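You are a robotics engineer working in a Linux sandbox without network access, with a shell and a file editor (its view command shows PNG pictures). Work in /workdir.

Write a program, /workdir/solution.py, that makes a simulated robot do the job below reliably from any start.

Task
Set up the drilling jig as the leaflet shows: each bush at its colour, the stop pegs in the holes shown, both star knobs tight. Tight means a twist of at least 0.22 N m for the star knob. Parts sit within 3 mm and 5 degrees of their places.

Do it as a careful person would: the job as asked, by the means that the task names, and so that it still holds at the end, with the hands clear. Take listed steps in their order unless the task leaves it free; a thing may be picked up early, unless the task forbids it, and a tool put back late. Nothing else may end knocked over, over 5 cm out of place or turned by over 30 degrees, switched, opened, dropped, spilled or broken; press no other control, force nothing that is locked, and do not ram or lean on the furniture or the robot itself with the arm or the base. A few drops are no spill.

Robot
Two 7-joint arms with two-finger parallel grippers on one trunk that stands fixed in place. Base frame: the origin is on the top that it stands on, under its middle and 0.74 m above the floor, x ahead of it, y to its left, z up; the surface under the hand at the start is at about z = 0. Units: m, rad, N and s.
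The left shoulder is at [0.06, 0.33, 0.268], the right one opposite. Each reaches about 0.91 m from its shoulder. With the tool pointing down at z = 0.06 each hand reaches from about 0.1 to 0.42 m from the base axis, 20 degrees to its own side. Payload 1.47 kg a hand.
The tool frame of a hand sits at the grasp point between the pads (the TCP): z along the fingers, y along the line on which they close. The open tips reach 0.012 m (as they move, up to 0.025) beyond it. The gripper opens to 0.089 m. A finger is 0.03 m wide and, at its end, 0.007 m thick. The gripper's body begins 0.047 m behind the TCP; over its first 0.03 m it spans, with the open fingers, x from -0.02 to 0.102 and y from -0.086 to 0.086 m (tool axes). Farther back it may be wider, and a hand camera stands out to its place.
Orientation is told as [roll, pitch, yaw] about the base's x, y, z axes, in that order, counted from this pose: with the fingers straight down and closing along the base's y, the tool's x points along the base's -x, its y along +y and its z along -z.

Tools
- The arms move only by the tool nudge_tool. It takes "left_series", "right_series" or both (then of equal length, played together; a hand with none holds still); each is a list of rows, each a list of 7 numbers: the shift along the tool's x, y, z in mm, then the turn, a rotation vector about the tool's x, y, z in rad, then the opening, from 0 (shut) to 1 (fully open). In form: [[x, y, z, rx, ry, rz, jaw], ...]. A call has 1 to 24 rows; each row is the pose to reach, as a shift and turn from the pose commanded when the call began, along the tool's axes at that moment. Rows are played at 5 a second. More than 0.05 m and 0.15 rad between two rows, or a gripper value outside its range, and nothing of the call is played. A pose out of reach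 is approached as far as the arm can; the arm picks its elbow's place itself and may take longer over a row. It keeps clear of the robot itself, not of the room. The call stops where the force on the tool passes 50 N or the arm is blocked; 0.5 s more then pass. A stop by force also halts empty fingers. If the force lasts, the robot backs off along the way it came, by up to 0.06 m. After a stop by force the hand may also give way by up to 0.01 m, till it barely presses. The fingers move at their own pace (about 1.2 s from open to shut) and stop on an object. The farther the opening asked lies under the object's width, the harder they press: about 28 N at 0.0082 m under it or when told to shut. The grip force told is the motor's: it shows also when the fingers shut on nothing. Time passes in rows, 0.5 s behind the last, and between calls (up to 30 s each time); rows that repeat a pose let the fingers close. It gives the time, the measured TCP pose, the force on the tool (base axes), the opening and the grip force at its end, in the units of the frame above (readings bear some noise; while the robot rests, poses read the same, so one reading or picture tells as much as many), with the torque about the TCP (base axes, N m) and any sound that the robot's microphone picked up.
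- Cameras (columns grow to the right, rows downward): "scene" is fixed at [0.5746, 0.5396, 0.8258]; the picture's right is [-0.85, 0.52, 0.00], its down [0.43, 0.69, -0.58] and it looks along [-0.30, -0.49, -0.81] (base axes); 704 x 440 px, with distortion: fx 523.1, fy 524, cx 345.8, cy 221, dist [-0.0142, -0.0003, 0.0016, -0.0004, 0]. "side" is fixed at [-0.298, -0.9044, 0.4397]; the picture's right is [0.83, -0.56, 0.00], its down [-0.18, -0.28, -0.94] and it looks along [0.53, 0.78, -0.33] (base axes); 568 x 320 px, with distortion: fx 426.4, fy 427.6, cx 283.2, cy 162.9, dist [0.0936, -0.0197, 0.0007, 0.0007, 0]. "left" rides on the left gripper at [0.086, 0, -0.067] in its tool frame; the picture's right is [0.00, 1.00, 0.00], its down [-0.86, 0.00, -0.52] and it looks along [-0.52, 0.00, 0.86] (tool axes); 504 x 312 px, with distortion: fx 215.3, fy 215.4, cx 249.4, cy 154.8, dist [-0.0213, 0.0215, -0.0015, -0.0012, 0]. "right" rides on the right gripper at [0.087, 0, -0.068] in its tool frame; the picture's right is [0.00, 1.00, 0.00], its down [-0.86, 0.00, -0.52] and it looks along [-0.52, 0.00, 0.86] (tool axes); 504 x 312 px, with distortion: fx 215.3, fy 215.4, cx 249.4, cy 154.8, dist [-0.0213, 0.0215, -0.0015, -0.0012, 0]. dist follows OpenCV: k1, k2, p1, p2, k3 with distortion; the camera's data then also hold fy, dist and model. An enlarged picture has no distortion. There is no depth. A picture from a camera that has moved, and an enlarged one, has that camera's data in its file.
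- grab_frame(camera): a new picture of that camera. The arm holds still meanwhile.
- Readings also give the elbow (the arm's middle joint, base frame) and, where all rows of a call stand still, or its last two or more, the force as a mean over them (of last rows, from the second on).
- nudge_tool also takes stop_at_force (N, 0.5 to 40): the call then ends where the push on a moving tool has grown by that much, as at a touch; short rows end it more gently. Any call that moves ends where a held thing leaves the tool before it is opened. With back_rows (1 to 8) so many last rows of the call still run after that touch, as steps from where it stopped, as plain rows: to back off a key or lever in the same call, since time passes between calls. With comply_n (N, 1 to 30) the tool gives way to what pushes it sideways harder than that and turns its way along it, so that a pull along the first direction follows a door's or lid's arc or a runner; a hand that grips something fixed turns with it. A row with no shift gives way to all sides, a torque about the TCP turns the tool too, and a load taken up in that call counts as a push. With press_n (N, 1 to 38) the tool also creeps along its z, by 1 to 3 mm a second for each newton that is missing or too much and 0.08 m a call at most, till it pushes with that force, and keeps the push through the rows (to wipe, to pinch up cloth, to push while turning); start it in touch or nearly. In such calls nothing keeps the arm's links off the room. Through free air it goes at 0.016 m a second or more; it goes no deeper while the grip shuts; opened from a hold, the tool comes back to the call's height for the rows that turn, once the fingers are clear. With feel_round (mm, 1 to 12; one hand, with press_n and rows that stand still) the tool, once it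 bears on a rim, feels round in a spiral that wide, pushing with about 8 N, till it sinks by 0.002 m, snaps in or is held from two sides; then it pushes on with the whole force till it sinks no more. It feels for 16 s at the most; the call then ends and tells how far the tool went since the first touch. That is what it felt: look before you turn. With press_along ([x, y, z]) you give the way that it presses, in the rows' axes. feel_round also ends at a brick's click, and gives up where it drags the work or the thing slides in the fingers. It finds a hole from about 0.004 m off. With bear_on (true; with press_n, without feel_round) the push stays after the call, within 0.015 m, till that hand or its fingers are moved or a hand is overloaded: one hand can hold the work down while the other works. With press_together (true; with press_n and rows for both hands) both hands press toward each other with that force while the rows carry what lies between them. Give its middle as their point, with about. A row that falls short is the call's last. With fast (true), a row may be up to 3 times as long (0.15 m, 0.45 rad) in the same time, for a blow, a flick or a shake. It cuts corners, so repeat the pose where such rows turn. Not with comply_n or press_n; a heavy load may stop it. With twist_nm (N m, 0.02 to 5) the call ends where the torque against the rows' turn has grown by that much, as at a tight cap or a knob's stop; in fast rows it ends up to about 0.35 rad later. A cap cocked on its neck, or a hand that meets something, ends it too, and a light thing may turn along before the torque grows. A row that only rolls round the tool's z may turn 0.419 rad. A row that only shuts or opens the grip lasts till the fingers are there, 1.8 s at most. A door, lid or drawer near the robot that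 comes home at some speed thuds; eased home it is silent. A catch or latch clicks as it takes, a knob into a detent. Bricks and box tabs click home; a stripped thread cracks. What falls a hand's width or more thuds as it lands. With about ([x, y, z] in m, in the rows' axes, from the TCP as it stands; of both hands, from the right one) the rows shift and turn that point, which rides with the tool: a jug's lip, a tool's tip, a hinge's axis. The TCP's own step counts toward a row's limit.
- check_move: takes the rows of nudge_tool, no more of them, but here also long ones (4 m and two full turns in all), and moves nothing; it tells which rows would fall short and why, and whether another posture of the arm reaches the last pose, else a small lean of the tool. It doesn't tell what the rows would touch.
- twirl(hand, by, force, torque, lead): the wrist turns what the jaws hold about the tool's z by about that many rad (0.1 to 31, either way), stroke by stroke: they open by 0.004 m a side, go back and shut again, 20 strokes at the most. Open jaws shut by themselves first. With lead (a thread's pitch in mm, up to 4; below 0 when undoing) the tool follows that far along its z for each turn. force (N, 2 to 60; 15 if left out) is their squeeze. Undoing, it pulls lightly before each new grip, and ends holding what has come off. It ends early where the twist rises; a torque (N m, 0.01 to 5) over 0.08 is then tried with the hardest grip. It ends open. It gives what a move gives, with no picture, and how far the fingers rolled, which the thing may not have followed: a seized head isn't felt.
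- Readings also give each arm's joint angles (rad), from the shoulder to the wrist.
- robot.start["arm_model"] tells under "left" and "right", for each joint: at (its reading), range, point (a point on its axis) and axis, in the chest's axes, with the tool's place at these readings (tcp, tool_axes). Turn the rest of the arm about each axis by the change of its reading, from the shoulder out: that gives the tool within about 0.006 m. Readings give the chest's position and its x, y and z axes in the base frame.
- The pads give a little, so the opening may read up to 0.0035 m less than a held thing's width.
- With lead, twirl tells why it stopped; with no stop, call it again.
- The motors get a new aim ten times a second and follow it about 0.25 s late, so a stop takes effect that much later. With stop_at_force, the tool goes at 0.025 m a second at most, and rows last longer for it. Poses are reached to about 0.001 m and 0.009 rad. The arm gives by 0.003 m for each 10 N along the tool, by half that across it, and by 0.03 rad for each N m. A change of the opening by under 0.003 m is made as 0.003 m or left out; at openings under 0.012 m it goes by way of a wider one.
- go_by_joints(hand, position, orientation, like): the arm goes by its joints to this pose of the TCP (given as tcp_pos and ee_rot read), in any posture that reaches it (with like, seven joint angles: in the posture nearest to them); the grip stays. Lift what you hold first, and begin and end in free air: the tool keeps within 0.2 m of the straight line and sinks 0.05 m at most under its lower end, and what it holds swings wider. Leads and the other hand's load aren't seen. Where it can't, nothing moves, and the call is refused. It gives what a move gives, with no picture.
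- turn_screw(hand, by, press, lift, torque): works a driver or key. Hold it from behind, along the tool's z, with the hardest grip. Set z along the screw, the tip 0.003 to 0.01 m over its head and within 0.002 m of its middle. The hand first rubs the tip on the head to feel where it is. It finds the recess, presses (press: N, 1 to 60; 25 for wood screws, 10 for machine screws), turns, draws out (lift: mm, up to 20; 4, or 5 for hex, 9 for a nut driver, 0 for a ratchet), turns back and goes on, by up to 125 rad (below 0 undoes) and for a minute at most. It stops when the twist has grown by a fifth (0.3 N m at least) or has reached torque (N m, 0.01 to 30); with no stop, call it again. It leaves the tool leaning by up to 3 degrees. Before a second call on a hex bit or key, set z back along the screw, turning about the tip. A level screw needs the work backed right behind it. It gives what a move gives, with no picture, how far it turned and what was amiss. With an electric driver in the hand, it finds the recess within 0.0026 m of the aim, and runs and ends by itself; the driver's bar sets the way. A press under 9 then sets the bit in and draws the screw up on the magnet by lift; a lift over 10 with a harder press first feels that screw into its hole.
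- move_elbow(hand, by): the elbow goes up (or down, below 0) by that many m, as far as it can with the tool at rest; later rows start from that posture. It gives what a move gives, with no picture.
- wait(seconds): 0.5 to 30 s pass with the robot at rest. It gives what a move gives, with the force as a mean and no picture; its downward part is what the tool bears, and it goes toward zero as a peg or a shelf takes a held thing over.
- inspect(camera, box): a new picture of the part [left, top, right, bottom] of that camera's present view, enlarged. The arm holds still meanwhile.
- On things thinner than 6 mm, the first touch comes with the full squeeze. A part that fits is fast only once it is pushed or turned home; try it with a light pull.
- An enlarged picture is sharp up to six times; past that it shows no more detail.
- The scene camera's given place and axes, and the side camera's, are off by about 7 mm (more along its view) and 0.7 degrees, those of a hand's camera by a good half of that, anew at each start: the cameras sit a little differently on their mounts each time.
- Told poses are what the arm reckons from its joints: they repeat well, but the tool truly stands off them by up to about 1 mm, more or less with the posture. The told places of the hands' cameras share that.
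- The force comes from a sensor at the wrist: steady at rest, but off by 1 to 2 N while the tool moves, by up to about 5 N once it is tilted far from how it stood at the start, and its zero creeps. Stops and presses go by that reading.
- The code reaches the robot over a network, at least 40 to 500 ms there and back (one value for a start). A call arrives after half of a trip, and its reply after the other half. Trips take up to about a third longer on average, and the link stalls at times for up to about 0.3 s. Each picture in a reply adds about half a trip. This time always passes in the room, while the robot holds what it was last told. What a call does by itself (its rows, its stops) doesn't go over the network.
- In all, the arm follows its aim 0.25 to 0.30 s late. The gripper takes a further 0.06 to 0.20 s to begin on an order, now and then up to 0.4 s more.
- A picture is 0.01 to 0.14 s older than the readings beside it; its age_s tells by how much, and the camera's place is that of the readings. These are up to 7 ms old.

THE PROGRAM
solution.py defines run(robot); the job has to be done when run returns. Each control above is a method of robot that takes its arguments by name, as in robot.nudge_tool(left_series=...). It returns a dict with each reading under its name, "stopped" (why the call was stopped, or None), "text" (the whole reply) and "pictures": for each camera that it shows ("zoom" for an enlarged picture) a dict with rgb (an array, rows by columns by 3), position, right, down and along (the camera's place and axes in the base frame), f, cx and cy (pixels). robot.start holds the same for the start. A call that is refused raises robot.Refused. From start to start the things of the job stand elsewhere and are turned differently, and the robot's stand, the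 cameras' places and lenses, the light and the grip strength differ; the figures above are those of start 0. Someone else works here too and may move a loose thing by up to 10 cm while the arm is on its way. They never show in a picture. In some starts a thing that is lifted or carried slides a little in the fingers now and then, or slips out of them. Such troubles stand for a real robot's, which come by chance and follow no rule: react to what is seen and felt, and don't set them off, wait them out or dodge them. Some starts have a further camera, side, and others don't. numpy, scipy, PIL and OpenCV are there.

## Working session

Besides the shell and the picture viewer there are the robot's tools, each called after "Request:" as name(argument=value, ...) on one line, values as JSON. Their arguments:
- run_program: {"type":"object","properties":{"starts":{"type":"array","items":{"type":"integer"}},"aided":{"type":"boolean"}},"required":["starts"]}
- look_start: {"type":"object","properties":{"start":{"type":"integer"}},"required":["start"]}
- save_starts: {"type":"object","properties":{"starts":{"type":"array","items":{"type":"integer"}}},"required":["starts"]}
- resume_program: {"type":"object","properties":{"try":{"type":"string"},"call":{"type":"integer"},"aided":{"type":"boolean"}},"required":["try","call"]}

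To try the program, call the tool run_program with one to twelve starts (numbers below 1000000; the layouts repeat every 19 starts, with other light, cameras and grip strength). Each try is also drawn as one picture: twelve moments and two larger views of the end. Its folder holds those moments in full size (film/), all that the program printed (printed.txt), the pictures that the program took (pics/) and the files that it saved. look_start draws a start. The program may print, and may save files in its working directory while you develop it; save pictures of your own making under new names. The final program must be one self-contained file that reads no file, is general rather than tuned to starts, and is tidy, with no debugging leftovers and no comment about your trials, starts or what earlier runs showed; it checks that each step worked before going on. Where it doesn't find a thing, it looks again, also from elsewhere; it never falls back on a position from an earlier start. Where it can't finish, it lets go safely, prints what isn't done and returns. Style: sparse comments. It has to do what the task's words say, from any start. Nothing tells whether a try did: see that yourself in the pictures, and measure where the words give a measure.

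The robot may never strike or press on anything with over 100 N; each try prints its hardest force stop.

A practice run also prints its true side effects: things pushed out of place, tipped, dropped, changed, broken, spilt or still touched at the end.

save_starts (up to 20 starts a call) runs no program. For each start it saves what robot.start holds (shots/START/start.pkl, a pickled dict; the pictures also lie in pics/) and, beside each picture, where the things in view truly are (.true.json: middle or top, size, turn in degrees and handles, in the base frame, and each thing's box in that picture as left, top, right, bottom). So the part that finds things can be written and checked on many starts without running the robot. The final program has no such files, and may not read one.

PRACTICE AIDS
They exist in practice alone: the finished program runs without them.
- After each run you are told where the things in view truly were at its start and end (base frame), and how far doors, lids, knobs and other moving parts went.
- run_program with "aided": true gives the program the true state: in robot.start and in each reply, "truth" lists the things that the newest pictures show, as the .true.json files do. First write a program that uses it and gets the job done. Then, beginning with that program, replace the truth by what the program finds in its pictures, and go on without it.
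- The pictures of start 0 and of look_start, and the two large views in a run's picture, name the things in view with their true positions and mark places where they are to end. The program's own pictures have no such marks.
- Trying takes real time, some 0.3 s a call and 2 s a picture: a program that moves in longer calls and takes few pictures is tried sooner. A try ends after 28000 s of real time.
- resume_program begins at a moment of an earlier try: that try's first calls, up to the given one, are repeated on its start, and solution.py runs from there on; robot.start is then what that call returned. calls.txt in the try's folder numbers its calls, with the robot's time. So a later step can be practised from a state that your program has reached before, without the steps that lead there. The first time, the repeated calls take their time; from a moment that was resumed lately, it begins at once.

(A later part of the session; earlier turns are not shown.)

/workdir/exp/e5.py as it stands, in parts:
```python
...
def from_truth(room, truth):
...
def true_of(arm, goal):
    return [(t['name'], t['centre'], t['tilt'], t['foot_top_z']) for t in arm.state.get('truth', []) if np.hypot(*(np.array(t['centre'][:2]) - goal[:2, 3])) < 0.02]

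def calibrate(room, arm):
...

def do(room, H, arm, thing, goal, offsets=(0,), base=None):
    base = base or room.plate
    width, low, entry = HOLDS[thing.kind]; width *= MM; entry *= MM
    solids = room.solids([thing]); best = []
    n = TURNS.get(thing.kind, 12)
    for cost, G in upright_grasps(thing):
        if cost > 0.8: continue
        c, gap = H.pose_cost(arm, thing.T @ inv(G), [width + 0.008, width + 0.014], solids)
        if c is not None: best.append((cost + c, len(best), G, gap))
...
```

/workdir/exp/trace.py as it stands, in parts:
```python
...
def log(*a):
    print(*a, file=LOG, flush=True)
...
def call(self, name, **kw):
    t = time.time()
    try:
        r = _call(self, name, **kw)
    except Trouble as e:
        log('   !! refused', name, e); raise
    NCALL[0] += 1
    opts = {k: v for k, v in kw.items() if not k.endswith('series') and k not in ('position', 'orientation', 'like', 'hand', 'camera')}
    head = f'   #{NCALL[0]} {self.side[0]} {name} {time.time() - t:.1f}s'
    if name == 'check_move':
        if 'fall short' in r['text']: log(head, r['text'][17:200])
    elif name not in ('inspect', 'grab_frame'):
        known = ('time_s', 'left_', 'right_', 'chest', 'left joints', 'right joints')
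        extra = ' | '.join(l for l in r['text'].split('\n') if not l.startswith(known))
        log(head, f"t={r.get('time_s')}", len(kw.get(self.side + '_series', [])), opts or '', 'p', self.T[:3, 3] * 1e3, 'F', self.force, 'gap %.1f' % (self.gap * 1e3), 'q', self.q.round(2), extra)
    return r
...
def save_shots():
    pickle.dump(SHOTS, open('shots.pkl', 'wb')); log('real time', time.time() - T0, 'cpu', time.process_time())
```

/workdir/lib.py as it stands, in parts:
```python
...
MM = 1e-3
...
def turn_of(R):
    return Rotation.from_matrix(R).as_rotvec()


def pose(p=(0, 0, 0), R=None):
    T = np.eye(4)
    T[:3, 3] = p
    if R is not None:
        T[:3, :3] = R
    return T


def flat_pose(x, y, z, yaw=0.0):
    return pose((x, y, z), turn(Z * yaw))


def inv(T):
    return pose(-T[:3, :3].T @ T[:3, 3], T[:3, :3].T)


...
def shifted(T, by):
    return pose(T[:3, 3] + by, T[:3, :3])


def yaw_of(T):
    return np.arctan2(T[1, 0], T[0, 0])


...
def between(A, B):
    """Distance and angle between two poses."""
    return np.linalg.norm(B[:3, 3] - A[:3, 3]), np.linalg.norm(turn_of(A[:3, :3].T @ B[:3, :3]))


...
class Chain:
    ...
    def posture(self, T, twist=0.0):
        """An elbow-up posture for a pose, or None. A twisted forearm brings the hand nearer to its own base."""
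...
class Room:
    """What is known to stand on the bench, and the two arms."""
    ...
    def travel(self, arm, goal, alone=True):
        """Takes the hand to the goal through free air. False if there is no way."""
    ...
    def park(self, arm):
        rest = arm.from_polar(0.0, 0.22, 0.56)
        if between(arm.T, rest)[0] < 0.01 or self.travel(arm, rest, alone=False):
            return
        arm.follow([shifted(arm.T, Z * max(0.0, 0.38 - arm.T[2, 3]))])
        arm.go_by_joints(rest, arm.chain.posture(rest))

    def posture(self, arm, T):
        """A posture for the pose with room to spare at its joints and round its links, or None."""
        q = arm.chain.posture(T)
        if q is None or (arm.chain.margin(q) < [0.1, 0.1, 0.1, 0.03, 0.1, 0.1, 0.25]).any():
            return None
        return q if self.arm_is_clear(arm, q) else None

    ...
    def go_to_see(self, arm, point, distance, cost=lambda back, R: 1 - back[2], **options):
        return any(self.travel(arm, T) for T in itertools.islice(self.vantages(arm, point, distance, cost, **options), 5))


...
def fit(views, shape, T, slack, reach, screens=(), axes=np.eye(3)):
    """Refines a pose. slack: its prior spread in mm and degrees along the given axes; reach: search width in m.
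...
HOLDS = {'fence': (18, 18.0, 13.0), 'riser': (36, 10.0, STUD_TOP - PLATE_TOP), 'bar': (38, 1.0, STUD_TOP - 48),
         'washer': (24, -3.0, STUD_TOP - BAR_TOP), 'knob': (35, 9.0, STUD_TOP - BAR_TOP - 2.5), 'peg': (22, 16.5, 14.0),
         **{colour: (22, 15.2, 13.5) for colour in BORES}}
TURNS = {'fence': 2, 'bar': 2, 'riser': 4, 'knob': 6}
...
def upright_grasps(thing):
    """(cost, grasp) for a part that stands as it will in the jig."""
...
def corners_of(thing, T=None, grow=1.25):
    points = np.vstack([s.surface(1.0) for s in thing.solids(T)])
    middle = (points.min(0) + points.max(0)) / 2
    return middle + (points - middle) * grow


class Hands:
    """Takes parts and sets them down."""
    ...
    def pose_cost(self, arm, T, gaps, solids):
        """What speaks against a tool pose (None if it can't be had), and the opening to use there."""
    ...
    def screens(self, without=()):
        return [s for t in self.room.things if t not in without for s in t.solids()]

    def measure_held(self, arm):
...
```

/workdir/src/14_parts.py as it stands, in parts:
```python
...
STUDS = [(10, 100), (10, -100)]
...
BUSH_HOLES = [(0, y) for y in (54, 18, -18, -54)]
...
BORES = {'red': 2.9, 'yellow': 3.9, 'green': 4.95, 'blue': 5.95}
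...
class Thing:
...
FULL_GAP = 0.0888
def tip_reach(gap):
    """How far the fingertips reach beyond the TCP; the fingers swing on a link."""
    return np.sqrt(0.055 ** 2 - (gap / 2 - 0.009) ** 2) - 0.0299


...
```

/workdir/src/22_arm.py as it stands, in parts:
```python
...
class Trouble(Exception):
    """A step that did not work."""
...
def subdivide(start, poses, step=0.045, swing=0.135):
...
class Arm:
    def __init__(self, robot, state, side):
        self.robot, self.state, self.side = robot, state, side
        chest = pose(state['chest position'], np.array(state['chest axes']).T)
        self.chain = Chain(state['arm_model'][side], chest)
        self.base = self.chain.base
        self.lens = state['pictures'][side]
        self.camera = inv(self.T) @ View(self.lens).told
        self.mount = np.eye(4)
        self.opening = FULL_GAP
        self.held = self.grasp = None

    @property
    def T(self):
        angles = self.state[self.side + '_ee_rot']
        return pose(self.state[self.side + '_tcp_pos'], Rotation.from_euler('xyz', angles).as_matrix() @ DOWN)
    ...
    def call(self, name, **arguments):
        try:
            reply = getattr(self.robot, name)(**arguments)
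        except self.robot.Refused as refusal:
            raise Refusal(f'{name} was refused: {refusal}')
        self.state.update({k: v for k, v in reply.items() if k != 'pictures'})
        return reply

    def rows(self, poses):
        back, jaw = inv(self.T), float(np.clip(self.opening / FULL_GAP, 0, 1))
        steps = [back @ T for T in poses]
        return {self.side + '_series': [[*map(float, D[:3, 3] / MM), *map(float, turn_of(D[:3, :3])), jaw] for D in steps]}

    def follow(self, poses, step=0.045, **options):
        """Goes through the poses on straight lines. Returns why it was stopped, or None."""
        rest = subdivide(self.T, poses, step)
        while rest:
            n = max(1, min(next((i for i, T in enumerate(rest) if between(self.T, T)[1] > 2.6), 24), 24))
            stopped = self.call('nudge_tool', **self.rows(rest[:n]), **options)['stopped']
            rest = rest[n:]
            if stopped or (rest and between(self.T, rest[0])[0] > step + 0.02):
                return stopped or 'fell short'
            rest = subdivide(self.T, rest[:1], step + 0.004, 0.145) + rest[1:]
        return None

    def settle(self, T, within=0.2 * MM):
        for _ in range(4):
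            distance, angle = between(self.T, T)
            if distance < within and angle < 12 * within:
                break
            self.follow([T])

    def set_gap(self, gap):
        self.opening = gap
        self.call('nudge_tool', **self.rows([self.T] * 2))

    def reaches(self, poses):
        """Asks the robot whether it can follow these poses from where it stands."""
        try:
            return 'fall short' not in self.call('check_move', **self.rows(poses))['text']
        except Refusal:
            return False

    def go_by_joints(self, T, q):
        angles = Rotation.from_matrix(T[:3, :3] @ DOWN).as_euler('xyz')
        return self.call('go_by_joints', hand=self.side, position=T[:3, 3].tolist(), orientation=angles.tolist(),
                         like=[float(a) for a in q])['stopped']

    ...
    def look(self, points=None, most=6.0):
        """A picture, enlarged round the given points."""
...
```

View /workdir/tmp/a.png

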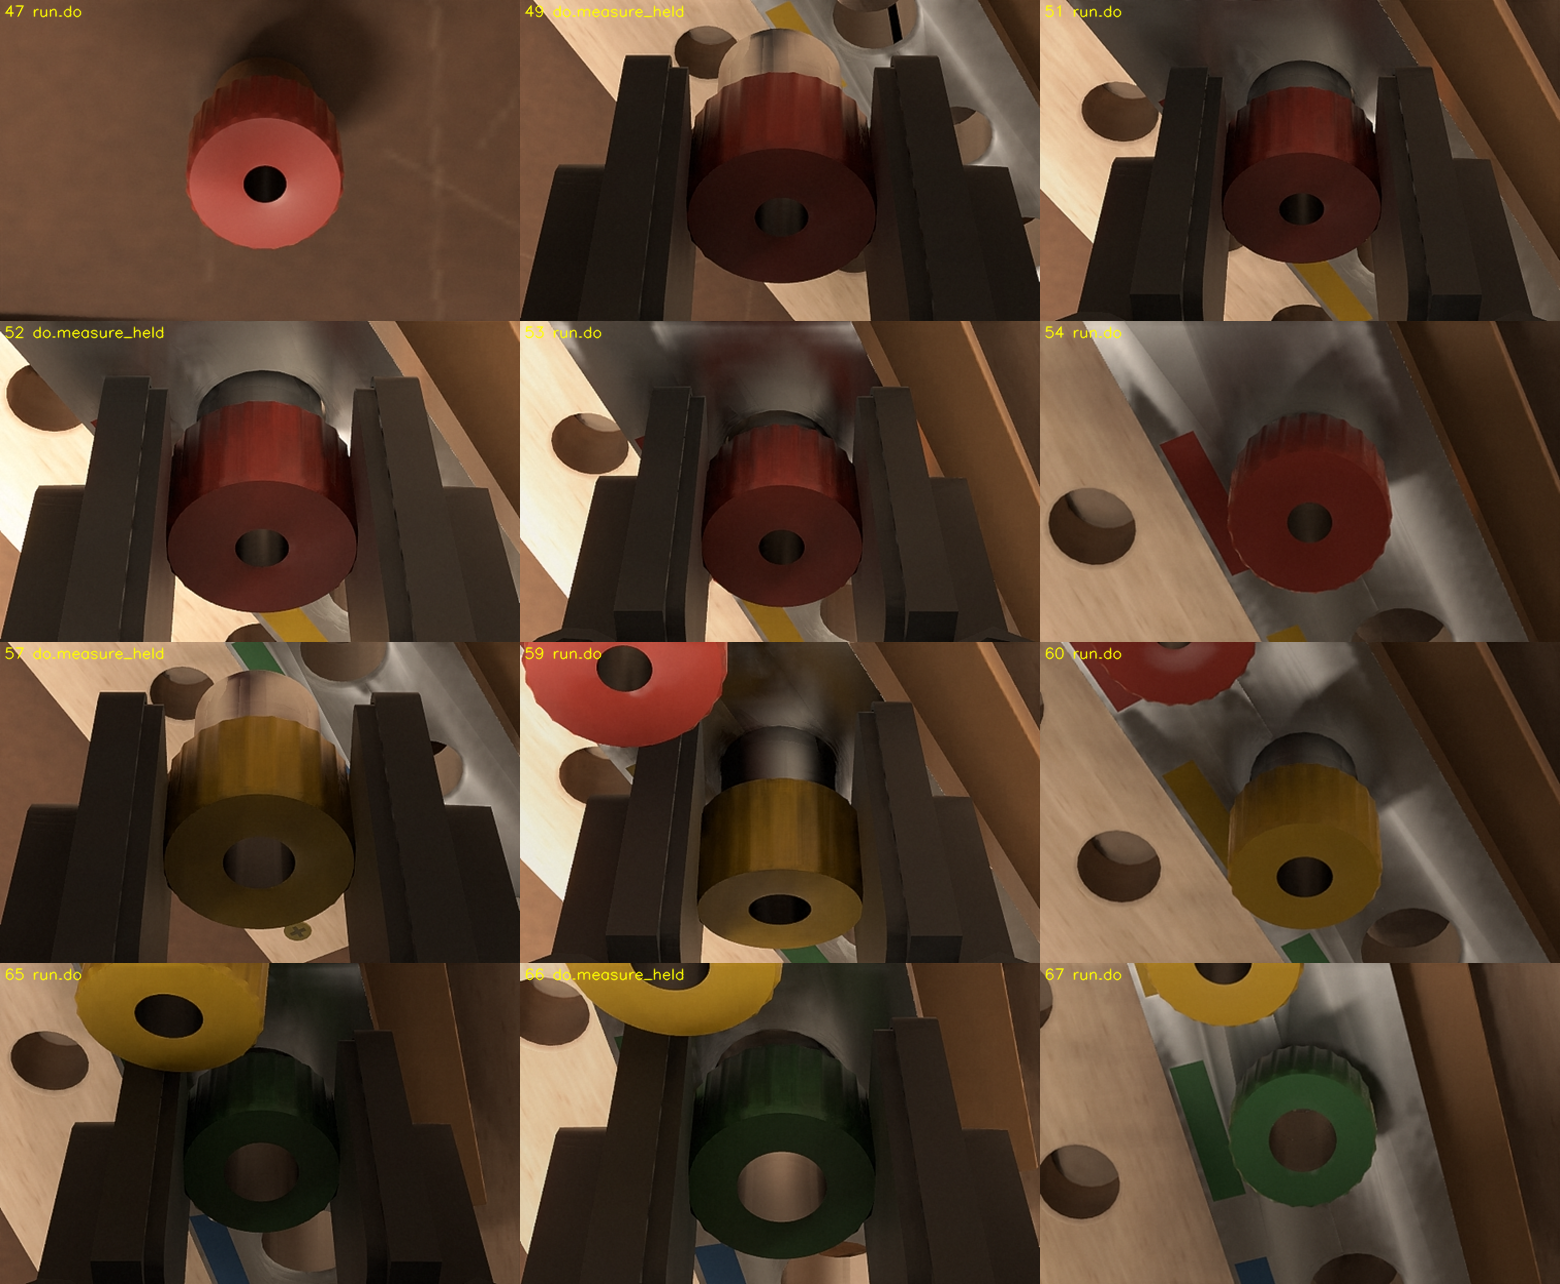

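```bash
cd /workdir && sed -n '150,166p' runs/010_start23/calls.txt | cut -c1-250; sed -n '/#160 r/,/#167 r/p' runs/010_start23/log.txt | grep nudge | sed 's/q \[[^]]*\]//' | cut -c1-250
```

```text
150 269.4 s nudge_tool
151 270.9 s nudge_tool
152 271.1 s inspect
153 271.5 s check_move
154 272.8 s nudge_tool
155 275.5 s go_by_joints
156 277.4 s nudge_tool
157 277.6 s inspect
158 277.9 s inspect
159 279.1 s nudge_tool
160 285.1 s nudge_tool
161 285.2 s inspect
162 286.5 s nudge_tool
163 286.7 s inspect
164 287.7 s nudge_tool
165 306.2 s nudge_tool
166 306.4 s inspect
   #160 r nudge_tool 21.3s t=285.1 4 {'press_n': 20, 'feel_round': 4} p [363.6 103.5  94.5] F [-0.5 -0.8  1.7] gap 22.1  the right tool went since the first touch: [-0.0008, -0.0039, -0.0068] | stopped in row 4 (right hand): it sank and bears again, 
   #162 r nudge_tool 2.8s t=286.5 2 {'stop_at_force': 30} p [364.1 103.2 104.5] F [-0.3 -1.6 -2.9] gap 22.1  
   #164 r nudge_tool 1.2s t=287.7 1  p [364.3 103.7 104.6] F [-0.7 -4.1 -3. ] gap 22.1  
   #165 r nudge_tool 75.8s t=306.2 4 {'press_n': 20, 'feel_round': 4} p [365.5 102.6  88.7] F [ 0.9  1.3 11.3] gap 22.1  the right tool went since the first touch: [0.0005, -0.0024, -0.0059]
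   #167 r nudge_tool 6.6s t=308.5 2  p [365.1 102.8  88.2] F [-0.2  0.2  0.3] gap 30.9  
```

```bash
cd /workdir && python3 - <<'E'
s=open('src/22_arm.py').read()
s=s.replace("""        self.held = self.grasp = None

    @property
    def T(self):""","""        self.held = self.grasp = None
        self.aim = self.T

    @property
    def T(self):""")
a=s.index("    def rows(self, poses):"); b=s.index("    def reaches(self, poses):")
s=s[:a]+'''    def rows(self, poses):
        back, jaw = inv(self.aim), float(np.clip(self.opening / FULL_GAP, 0, 1))
        steps = [back @ T for T in poses]
        return {self.side + '_series': [[*map(float, D[:3, 3] / MM), *map(float, turn_of(D[:3, :3])), jaw] for D in steps]}

    def aimed_at(self, T, stopped):
        """Keeps track of the commanded pose, which rows start from."""
        distance, angle = between(T, self.T)
        self.aim = self.T if stopped or distance > 1.6 * MM or angle > 0.016 else T

    def nudge(self, poses, **options):
        reply = self.call('nudge_tool', **self.rows(poses), **options)
        self.aimed_at(poses[-1], reply['stopped'])
        return reply

    def follow(self, poses, step=0.045, swing=0.135, **options):
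        """Goes through the poses on straight lines. Returns why it was stopped, or None."""
        rest = subdivide(self.aim, poses, step, swing)
        while rest:
            n = max(1, min(next((i for i, T in enumerate(rest) if between(self.aim, T)[1] > 2.9), 24), 24))
            stopped = self.nudge(rest[:n], **options)['stopped']
            rest = rest[n:]
            if stopped or (rest and between(self.aim, rest[0])[0] > step + 0.02):
                return stopped or 'fell short'
            rest = subdivide(self.aim, rest[:1], step + 0.004, swing + 0.01) + rest[1:]
        return None

    def set_gap(self, gap):
        self.opening = gap
        self.nudge([self.aim] * 2)

'''+s[b:]
s=s.replace("""        return self.call('go_by_joints', hand=self.side, position=T[:3, 3].tolist(), orientation=angles.tolist(),
                         like=[float(a) for a in q])['stopped']""","""        stopped = self.call('go_by_joints', hand=self.side, position=T[:3, 3].tolist(), orientation=angles.tolist(),
                            like=[float(a) for a in q])['stopped']
        self.aimed_at(T, stopped)
        return stopped""")
open('src/22_arm.py','w').write(s)

s=open('exp/trace.py').read()
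s=s.replace("extra = ' | '.join(l for l in r['text'].split('\\n') if not l.startswith(known))","extra = ' | '.join(l for l in r['text'].split('\\n') if not l.startswith(known + ('head pan', 'stops so far'))).replace('; the commanded pose is now the measured one', '').replace(\"; the commanded pose now lies on the row's line, as far along as the tool got\", '').replace('the force on the tool changed by as much as was asked', 'touch').replace('it sank and bears again, or is held from two sides', 'sank')")
s+='''
_aimed = Arm.aimed_at
def aimed_at(self, T, stopped):
    if not stopped: ERR.append((NCALL[0], self.side, (T[:3, 3] - self.aim[:3, 3]) * 1e3, (self.T[:3, 3] - T[:3, 3]) * 1e3, np.degrees(turn_of(self.T[:3, :3] @ T[:3, :3].T))))
    _aimed(self, T, stopped)
ERR = []; Arm.aimed_at = aimed_at
def checkpoint(obj, arms):
    keep = [a.robot for a in arms]
    for a in arms: a.robot = None
    pickle.dump(obj, open(f'check_{NCALL[0]}.pkl', 'wb'))
    for a, r in zip(arms, keep): a.robot = r
    log('CHECKPOINT', NCALL[0])
'''
s=s.replace("pickle.dump(SHOTS, open('shots.pkl', 'wb'));","pickle.dump(SHOTS, open('shots.pkl', 'wb')); pickle.dump(ERR, open('err.pkl', 'wb'));")
open('exp/trace.py','w').write(s)

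e=open('exp/e5.py').read()
head=e[:e.index("def do(room")]
open('exp/e6.py','w').write(head+'''
def pick(room, H, arm, thing, goal):
    width, low, entry = HOLDS[thing.kind]; width *= MM
    solids = room.solids([thing]); best = []
    n = TURNS.get(thing.kind, 12)
    for cost, G in upright_grasps(thing):
        if cost > 0.1: continue
        c, gap = H.pose_cost(arm, thing.T @ inv(G), [width + 0.008, width + 0.014], solids)
        if c is not None: best.append((cost + c, len(best), G, gap))
    for _, _, G, gap in sorted(best):
        if room.posture(arm, thing.T @ inv(G)) is None: continue
        places = [(H.pose_cost(arm, shifted(g, Z * 0.004 * (thing.kind == 'washer')) @ inv(G), [width + 0.006], solids)[0], k, g) for k in range(n) for g in [goal @ flat_pose(0, 0, 0, 2 * np.pi * k / n)] if not (thing.kind == 'bar' and k)]
        places = [p for p in places if p[0] is not None and room.posture(arm, p[2] @ inv(G)) is not None]
        if places and room.travel(arm, shifted(thing.T @ inv(G), Z * (0.12 if n == 2 else 0.07))): break
    else:
        raise Trouble('no grasp ' + thing.kind)
    arm.set_gap(gap + 0.02)
    v = arm.look(corners_of(thing, grow=1.3))
    T, sc = fit([v], thing.shape, thing.T, (3, 3, 0.3, 0, 0, 3), 3 * MM); thing.T = T
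    arm.opening = gap
    at = T @ inv(G)
    arm.follow([shifted(at, Z * 0.03)])
    arm.follow([at], step=0.01, stop_at_force=10)
    arm.set_gap(0.0)
    arm.held, arm.grasp = thing, inv(arm.T) @ thing.T
    arm.follow([shifted(arm.aim, Z * 0.07)], step=0.02)
    H.measure_held(arm)
    return min(places)[2]

def bring(room, H, arm, goal, base):
    thing = arm.held; entry = HOLDS[thing.kind][2] * MM
    rel = inv(base.T) @ goal
    room.travel(arm, shifted(goal @ inv(arm.grasp), Z * (entry + 0.05)))
    H.measure_held(arm)
    v = arm.look(goal[:3, 3] + np.array([[x, y, 0] for x in (-.05, .05) for y in (-.05, .05)]))
    T, sc = fit([v], base.shape, base.T, (1, 1, 0.4, 0, 0, 0.3), 1.5 * MM, H.screens([base])); log('base', round(sc, 2), (T - base.T)[:3, 3] * 1e3, np.degrees(yaw_of(T)))
    return T @ rel

def state(tag, arm, goal, look=True):
    if look: arm.look(goal[:3, 3] + np.array([[x, y, z] for x in (-.02, .02) for y in (-.02, .02) for z in (0, 0.04)]))
    log('>>', tag, ((arm.T @ arm.grasp)[:3, 3] - goal[:3, 3]) * 1e3, 'F', arm.force, [t[1:] for t in true_of(arm, goal) if t[0] not in ('guide bar',) or arm.held and arm.held.kind == 'bar'][-1:] if look else '')

def let_go(arm, goal):
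    thing = arm.held
    arm.set_gap(HOLDS[thing.kind][0] * MM + 0.008); arm.held = None; thing.T = goal

def simple(room, H, arm, thing, goal):
    goal = bring(room, H, arm, pick(room, H, arm, thing, goal), room.plate)
    at = goal @ inv(arm.grasp); entry = HOLDS[thing.kind][2] * MM
    arm.follow([shifted(at, Z * (entry + 0.003))]); state('above ' + thing.kind, arm, goal)
    st = arm.follow([shifted(at, Z * (entry - 0.005))], step=0.001, stop_at_force=3); state('probe', arm, goal, False)
    if thing.kind == 'knob':
        z0 = arm.T[2, 3]; first = True
        for stroke in range(13):
            by = 2 * np.pi / 3 if first else 4 * np.pi / 3
            r = arm.call('nudge_tool', **{arm.side + '_series': [[0, 0, 1.25 * by * (i + 1) / 12 / 2 / np.pi, 0, 0, by * (i + 1) / 12, 0] for i in range(12)]}, twist_nm=0.3)
            log('>> stroke', stroke, arm.T[:3, 3] * 1e3, arm.force, arm.state[arm.side + '_ft_torque'], arm.q, r['stopped'])
            if r['stopped']: break
            arm.aim = arm.T; arm.set_gap(0.047); first = False
            arm.call('nudge_tool', **{arm.side + '_series': [[0, 0, 0, 0, 0, -4 * np.pi / 3 * (i + 1) / 11, arm.opening / FULL_GAP] for i in range(11)]})
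            arm.aim = arm.T; arm.set_gap(0.0)
        arm.aim = arm.T; state('tight', arm, goal)
    elif st:
        arm.nudge([arm.aim] * 4, press_n=8, feel_round=4); state('felt', arm, goal)
    else:
        arm.follow([shifted(at, Z * 0.003)], step=0.005, stop_at_force=5); arm.follow([shifted(at, -Z * 0.002)], step=0.001, stop_at_force=4); state('slid', arm, goal)
    let_go(arm, goal)
    arm.follow([shifted(arm.aim, Z * 0.08)], step=0.02); state('left', arm, goal)
    if thing.kind == 'bar':
        thing.T = fit([arm.look(corners_of(thing))], thing.shape, thing.T, (2, 2, 0.5, 0, 0, 1), 3 * MM)[0]

def bush_trials(room, H, arm, thing, goal, bar, variants):
    for variant in variants:
        g = bring(room, H, arm, pick(room, H, arm, thing, goal), bar)
        at = g @ inv(arm.grasp)
        arm.follow([shifted(at, Z * 0.016)]); state(f'== {thing.kind} variant {variant} above', arm, g)
        st = arm.follow([shifted(at, -Z * 0.001)], step=0.001, stop_at_force=3); state('probe', arm, g)
        if variant == 1:
            G = arm.aim @ arm.grasp
            arm.nudge([G @ flat_pose(0, 0, 0, 0.25 * np.sin(i * np.pi / 6)) @ inv(arm.grasp) for i in range(1, 25)], press_n=6, comply_n=1.5); arm.aim = arm.T; state('twisted', arm, g)
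        if variant == 2:
            arm.nudge([arm.aim] * 4, press_n=6, feel_round=2); arm.aim = arm.T; state('felt', arm, g)
        if variant == 3:
            arm.nudge([arm.aim] * 10, press_n=8, comply_n=1); arm.aim = arm.T; state('complied', arm, g)
        let_go(arm, g); state('let go', arm, g)
        top = pose(g[:3, 3] + Z * (0.0265 + tip_reach(0.0)), arm.aim[:3, :3])
        arm.follow([shifted(top, Z * 0.03)]); arm.set_gap(0.0); arm.grasp = inv(top) @ g
        arm.follow([shifted(top, Z * 0.015)])
        for f in (4, 10, 20, 35):
            arm.nudge([arm.aim] * 8, press_n=f); arm.aim = arm.T; state(f'pushed {f}', arm, g)
            if arm.T[2, 3] - top[2, 3] < 0.0007: break
        arm.follow([shifted(arm.aim, Z * 0.06)]); arm.set_gap(0.04)

def run(robot):
    room = Room(robot); H = Hands(room); L, R = room.arms
    HOLDS['washer'] = (24, -2.0, HOLDS['washer'][2])
    try:
        for arm in room.arms:
            arm.follow([shifted(arm.T, Z * max(0.0, 0.37 - arm.T[2, 3]))])
        for arm in room.arms:
            room.park(arm)
        room.plate = Thing('plate', flat_pose(0.355, 0.05, 0)); room.things.append(room.plate)
        from_truth(room, robot.start['truth'])
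        for arm in room.arms: calibrate(room, arm)
        get = lambda k: [t for t in room.things if t.kind == k]
        at = lambda x, y, z: room.plate.T @ pose(np.array([x, y, z]) * MM)
        for t, s in zip(get('riser'), STUDS): simple(room, H, L, t, at(*s, 18))
        bar = get('bar')[0]
        simple(room, H, L, bar, at(10, 0, 48))
        room.go_to_see(L, np.array([0.28, 0.31, 0.02]), 0.3); L.look()
        if not get('washer'): from_truth(room, [t for t in L.state['truth'] if t['name'] == 'wide washer'])
        for t, s in zip(get('washer'), STUDS): simple(room, H, L, t, at(*s, 62))
        for t, s in zip(get('knob'), STUDS[::-1]): simple(room, H, R, t, at(*s, 64.5))
        checkpoint(room, room.arms)
        for i, (c, h) in enumerate(zip(BORES, BUSH_HOLES)):
            bush_trials(room, H, R, get(c)[0], bar.T @ pose(np.array([*h, 0.5]) * MM), bar, [i, (i + 1) % 4])
    except Trouble as e:
        log('TROUBLE', e)
    finally:
        save_shots()
''')
E
sed -i 's/^PLATE_TOP, BAR_TOP, STUD_TOP = .*/PLATE_TOP, BAR_TOP, STUD_TOP = 18.0, 62.0, 73.0/' src/14_parts.py; ./mk exp/trace.py exp/e6.py
```

```text
1066 solution.py
```

Request:
run_program(starts=[23,42,61], aided=true)

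```text
start 23: the program crashed; ended at 463 s after 264 calls; force stops 0; side effects: none; picture: runs/011_start23/film.png
truly, at the start (base frame, m): pinned fence middle [0.236, -0.424, 0.019], turned -86.0 degrees; red drill bush middle [0.514, -0.281, 0.013], turned 153.0 degrees; yellow drill bush middle [0.398, -0.196, 0.022], turned 117.0 degrees; green drill bush middle [0.398, -0.275, 0.022], turned -90.0 degrees; blue drill bush middle [0.482, -0.178, 0.013], turned 72.0 degrees; guide bar middle [0.437, 0.304, 0.027], turned -84.0 degrees; riser block middle [0.298, 0.442, 0.015], turned 164.0 degrees; wide washer middle [0.288, 0.333, 0.023], turned -107.0 degrees; brass stop peg middle [0.539, -0.425, 0.016], turned 8.0 degrees; riser block middle [0.138, 0.051, 0.015], turned -70.0 degrees; wide washer middle [0.275, 0.287, 0.023], turned -107.0 degrees; brass stop peg middle [0.569, -0.325, 0.016], turned 87.0 degrees; star knob middle [0.241, -0.142, 0.013], turned -128.0 degrees; star knob middle [0.252, -0.224, 0.013], turned -59.0 degrees; bush holder middle [0.422, -0.255, 0.011], turned -90.0 degrees; leaflet middle [0.62, 0.022, 0.133], turned -93.0 degrees
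truly, at the end (base frame, m): pinned fence middle [0.236, -0.424, 0.019], turned -86.0 degrees; red drill bush middle [0.514, -0.281, 0.013], turned 153.0 degrees; yellow drill bush middle [0.398, -0.196, 0.022], turned 117.0 degrees; green drill bush middle [0.398, -0.275, 0.022], turned -90.0 degrees; blue drill bush middle [0.482, -0.178, 0.013], turned 72.0 degrees; guide bar middle [0.365, 0.05, 0.055], turned -90.0 degrees; riser block middle [0.365, 0.15, 0.033], turned -180.0 degrees; wide washer middle [0.365, 0.15, 0.063], turned 171.0 degrees; brass stop peg middle [0.539, -0.425, 0.016], turned 8.0 degrees; riser block middle [0.365, -0.05, 0.033], turned -180.0 degrees; wide washer middle [0.365, -0.05, 0.063], turned -150.0 degrees; brass stop peg middle [0.569, -0.325, 0.016], turned 87.0 degrees; star knob middle [0.365, -0.05, 0.077], turned -119.0 degrees; star knob middle [0.365, 0.15, 0.077], turned 2.0 degrees; bar rest middle [0.437, 0.304, 0.01], turned -84.0 degrees; washer holder middle [0.282, 0.31, 0.013], turned -107.0 degrees
Traceback (most recent call last):
  File "solution.py", line 1060, in run
    checkpoint(room, room.arms)
    ~~~~~~~~~~^^^^^^^^^^^^^^^^^
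  File "solution.py", line 903, in checkpoint
    pickle.dump(obj, open(f'check_{NCALL[0]}.pkl', 'wb'))
    ~~~~~~~~~~~^^^^^^^^^^^^^^^^^^^^^^^^^^^^^^^^^^^^^^^^^^
_pickle.PicklingError: Can't pickle <class '<run_path>.Room'>: import of module '<run_path>' failed

start 42: the program crashed; ended at 473 s after 261 calls; force stops 0; side effects: none; picture: runs/011_start42/film.png
truly, at the start (base frame, m): pinned fence middle [0.236, -0.424, 0.019], turned -86.0 degrees; red drill bush middle [0.514, -0.281, 0.013], turned 153.0 degrees; yellow drill bush middle [0.398, -0.196, 0.022], turned 117.0 degrees; green drill bush middle [0.398, -0.275, 0.022], turned -90.0 degrees; blue drill bush middle [0.482, -0.178, 0.013], turned 72.0 degrees; guide bar middle [0.437, 0.304, 0.027], turned -84.0 degrees; riser block middle [0.298, 0.442, 0.015], turned 164.0 degrees; wide washer middle [0.288, 0.333, 0.023], turned -107.0 degrees; brass stop peg middle [0.539, -0.425, 0.016], turned 8.0 degrees; riser block middle [0.138, 0.051, 0.015], turned -70.0 degrees; wide washer middle [0.275, 0.287, 0.023], turned -107.0 degrees; brass stop peg middle [0.569, -0.325, 0.016], turned 87.0 degrees; star knob middle [0.241, -0.142, 0.013], turned -128.0 degrees; star knob middle [0.252, -0.224, 0.013], turned -59.0 degrees; leaflet middle [0.62, 0.022, 0.133], turned -93.0 degrees; bush holder middle [0.422, -0.255, 0.011], turned -90.0 degrees
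truly, at the end (base frame, m): pinned fence middle [0.236, -0.424, 0.019], turned -86.0 degrees; red drill bush middle [0.514, -0.281, 0.013], turned 153.0 degrees; yellow drill bush middle [0.398, -0.196, 0.022], turned 117.0 degrees; green drill bush middle [0.398, -0.275, 0.022], turned -90.0 degrees; blue drill bush middle [0.482, -0.178, 0.013], turned 72.0 degrees; guide bar middle [0.365, 0.05, 0.055], turned -90.0 degrees; riser block middle [0.366, 0.15, 0.033], turned -180.0 degrees; wide washer middle [0.365, 0.15, 0.063], turned 171.0 degrees; brass stop peg middle [0.539, -0.425, 0.016], turned 8.0 degrees; riser block middle [0.365, -0.05, 0.033], turned -180.0 degrees; wide washer middle [0.365, -0.05, 0.063], turned -150.0 degrees; brass stop peg middle [0.569, -0.325, 0.016], turned 87.0 degrees; star knob middle [0.365, -0.05, 0.077], turned -175.0 degrees; star knob middle [0.365, 0.15, 0.077], turned 1.0 degrees; bar rest middle [0.437, 0.304, 0.01], turned -84.0 degrees; washer holder middle [0.281, 0.31, 0.013], turned -107.0 degrees
Traceback (most recent call last):
  File "solution.py", line 1060, in run
    checkpoint(room, room.arms)
    ~~~~~~~~~~^^^^^^^^^^^^^^^^^
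  File "solution.py", line 903, in checkpoint
    pickle.dump(obj, open(f'check_{NCALL[0]}.pkl', 'wb'))
    ~~~~~~~~~~~^^^^^^^^^^^^^^^^^^^^^^^^^^^^^^^^^^^^^^^^^^
_pickle.PicklingError: Can't pickle <class '<run_path>.Room'>: import of module '<run_path>' failed

start 61: the program crashed; ended at 447 s after 254 calls; force stops 0; side effects: none; picture: runs/011_start61/film.png
truly, at the start (base frame, m): pinned fence middle [0.236, -0.424, 0.019], turned -86.0 degrees; red drill bush middle [0.514, -0.281, 0.013], turned 153.0 degrees; yellow drill bush middle [0.398, -0.196, 0.022], turned 117.0 degrees; green drill bush middle [0.398, -0.275, 0.022], turned -90.0 degrees; blue drill bush middle [0.482, -0.178, 0.013], turned 72.0 degrees; guide bar middle [0.437, 0.304, 0.027], turned -84.0 degrees; riser block middle [0.298, 0.442, 0.015], turned 164.0 degrees; wide washer middle [0.288, 0.333, 0.023], turned -107.0 degrees; brass stop peg middle [0.539, -0.425, 0.016], turned 8.0 degrees; riser block middle [0.138, 0.051, 0.015], turned -70.0 degrees; brass stop peg middle [0.569, -0.325, 0.016], turned 87.0 degrees; star knob middle [0.241, -0.142, 0.013], turned -128.0 degrees; star knob middle [0.252, -0.224, 0.013], turned -59.0 degrees; leaflet middle [0.62, 0.022, 0.133], turned -93.0 degrees; bar rest middle [0.437, 0.304, 0.01], turned -84.0 degrees; bush holder middle [0.422, -0.255, 0.011], turned -90.0 degrees
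truly, at the end (base frame, m): pinned fence middle [0.236, -0.424, 0.019], turned -86.0 degrees; red drill bush middle [0.514, -0.281, 0.013], turned 153.0 degrees; yellow drill bush middle [0.398, -0.196, 0.022], turned 117.0 degrees; green drill bush middle [0.398, -0.275, 0.022], turned -90.0 degrees; blue drill bush middle [0.482, -0.178, 0.013], turned 72.0 degrees; guide bar middle [0.365, 0.05, 0.055], turned -90.0 degrees; riser block middle [0.365, 0.15, 0.033], turned 180.0 degrees; wide washer middle [0.365, 0.151, 0.063], turned -157.0 degrees; brass stop peg middle [0.539, -0.425, 0.016], turned 8.0 degrees; riser block middle [0.365, -0.05, 0.033], turned -178.0 degrees; wide washer middle [0.275, 0.287, 0.023], turned -107.0 degrees; brass stop peg middle [0.569, -0.325, 0.016], turned 87.0 degrees; star knob middle [0.365, -0.05, 0.075], turned -111.0 degrees; star knob middle [0.365, 0.15, 0.077], turned -47.0 degrees; bar rest middle [0.437, 0.304, 0.01], turned -84.0 degrees; washer holder middle [0.281, 0.31, 0.013], turned -107.0 degrees
Traceback (most recent call last):
  File "solution.py", line 1060, in run
    checkpoint(room, room.arms)
    ~~~~~~~~~~^^^^^^^^^^^^^^^^^
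  File "solution.py", line 903, in checkpoint
    pickle.dump(obj, open(f'check_{NCALL[0]}.pkl', 'wb'))
    ~~~~~~~~~~~^^^^^^^^^^^^^^^^^^^^^^^^^^^^^^^^^^^^^^^^^^
_pickle.PicklingError: Can't pickle <class '<run_path>.Room'>: import of module '<run_path>' failed
```

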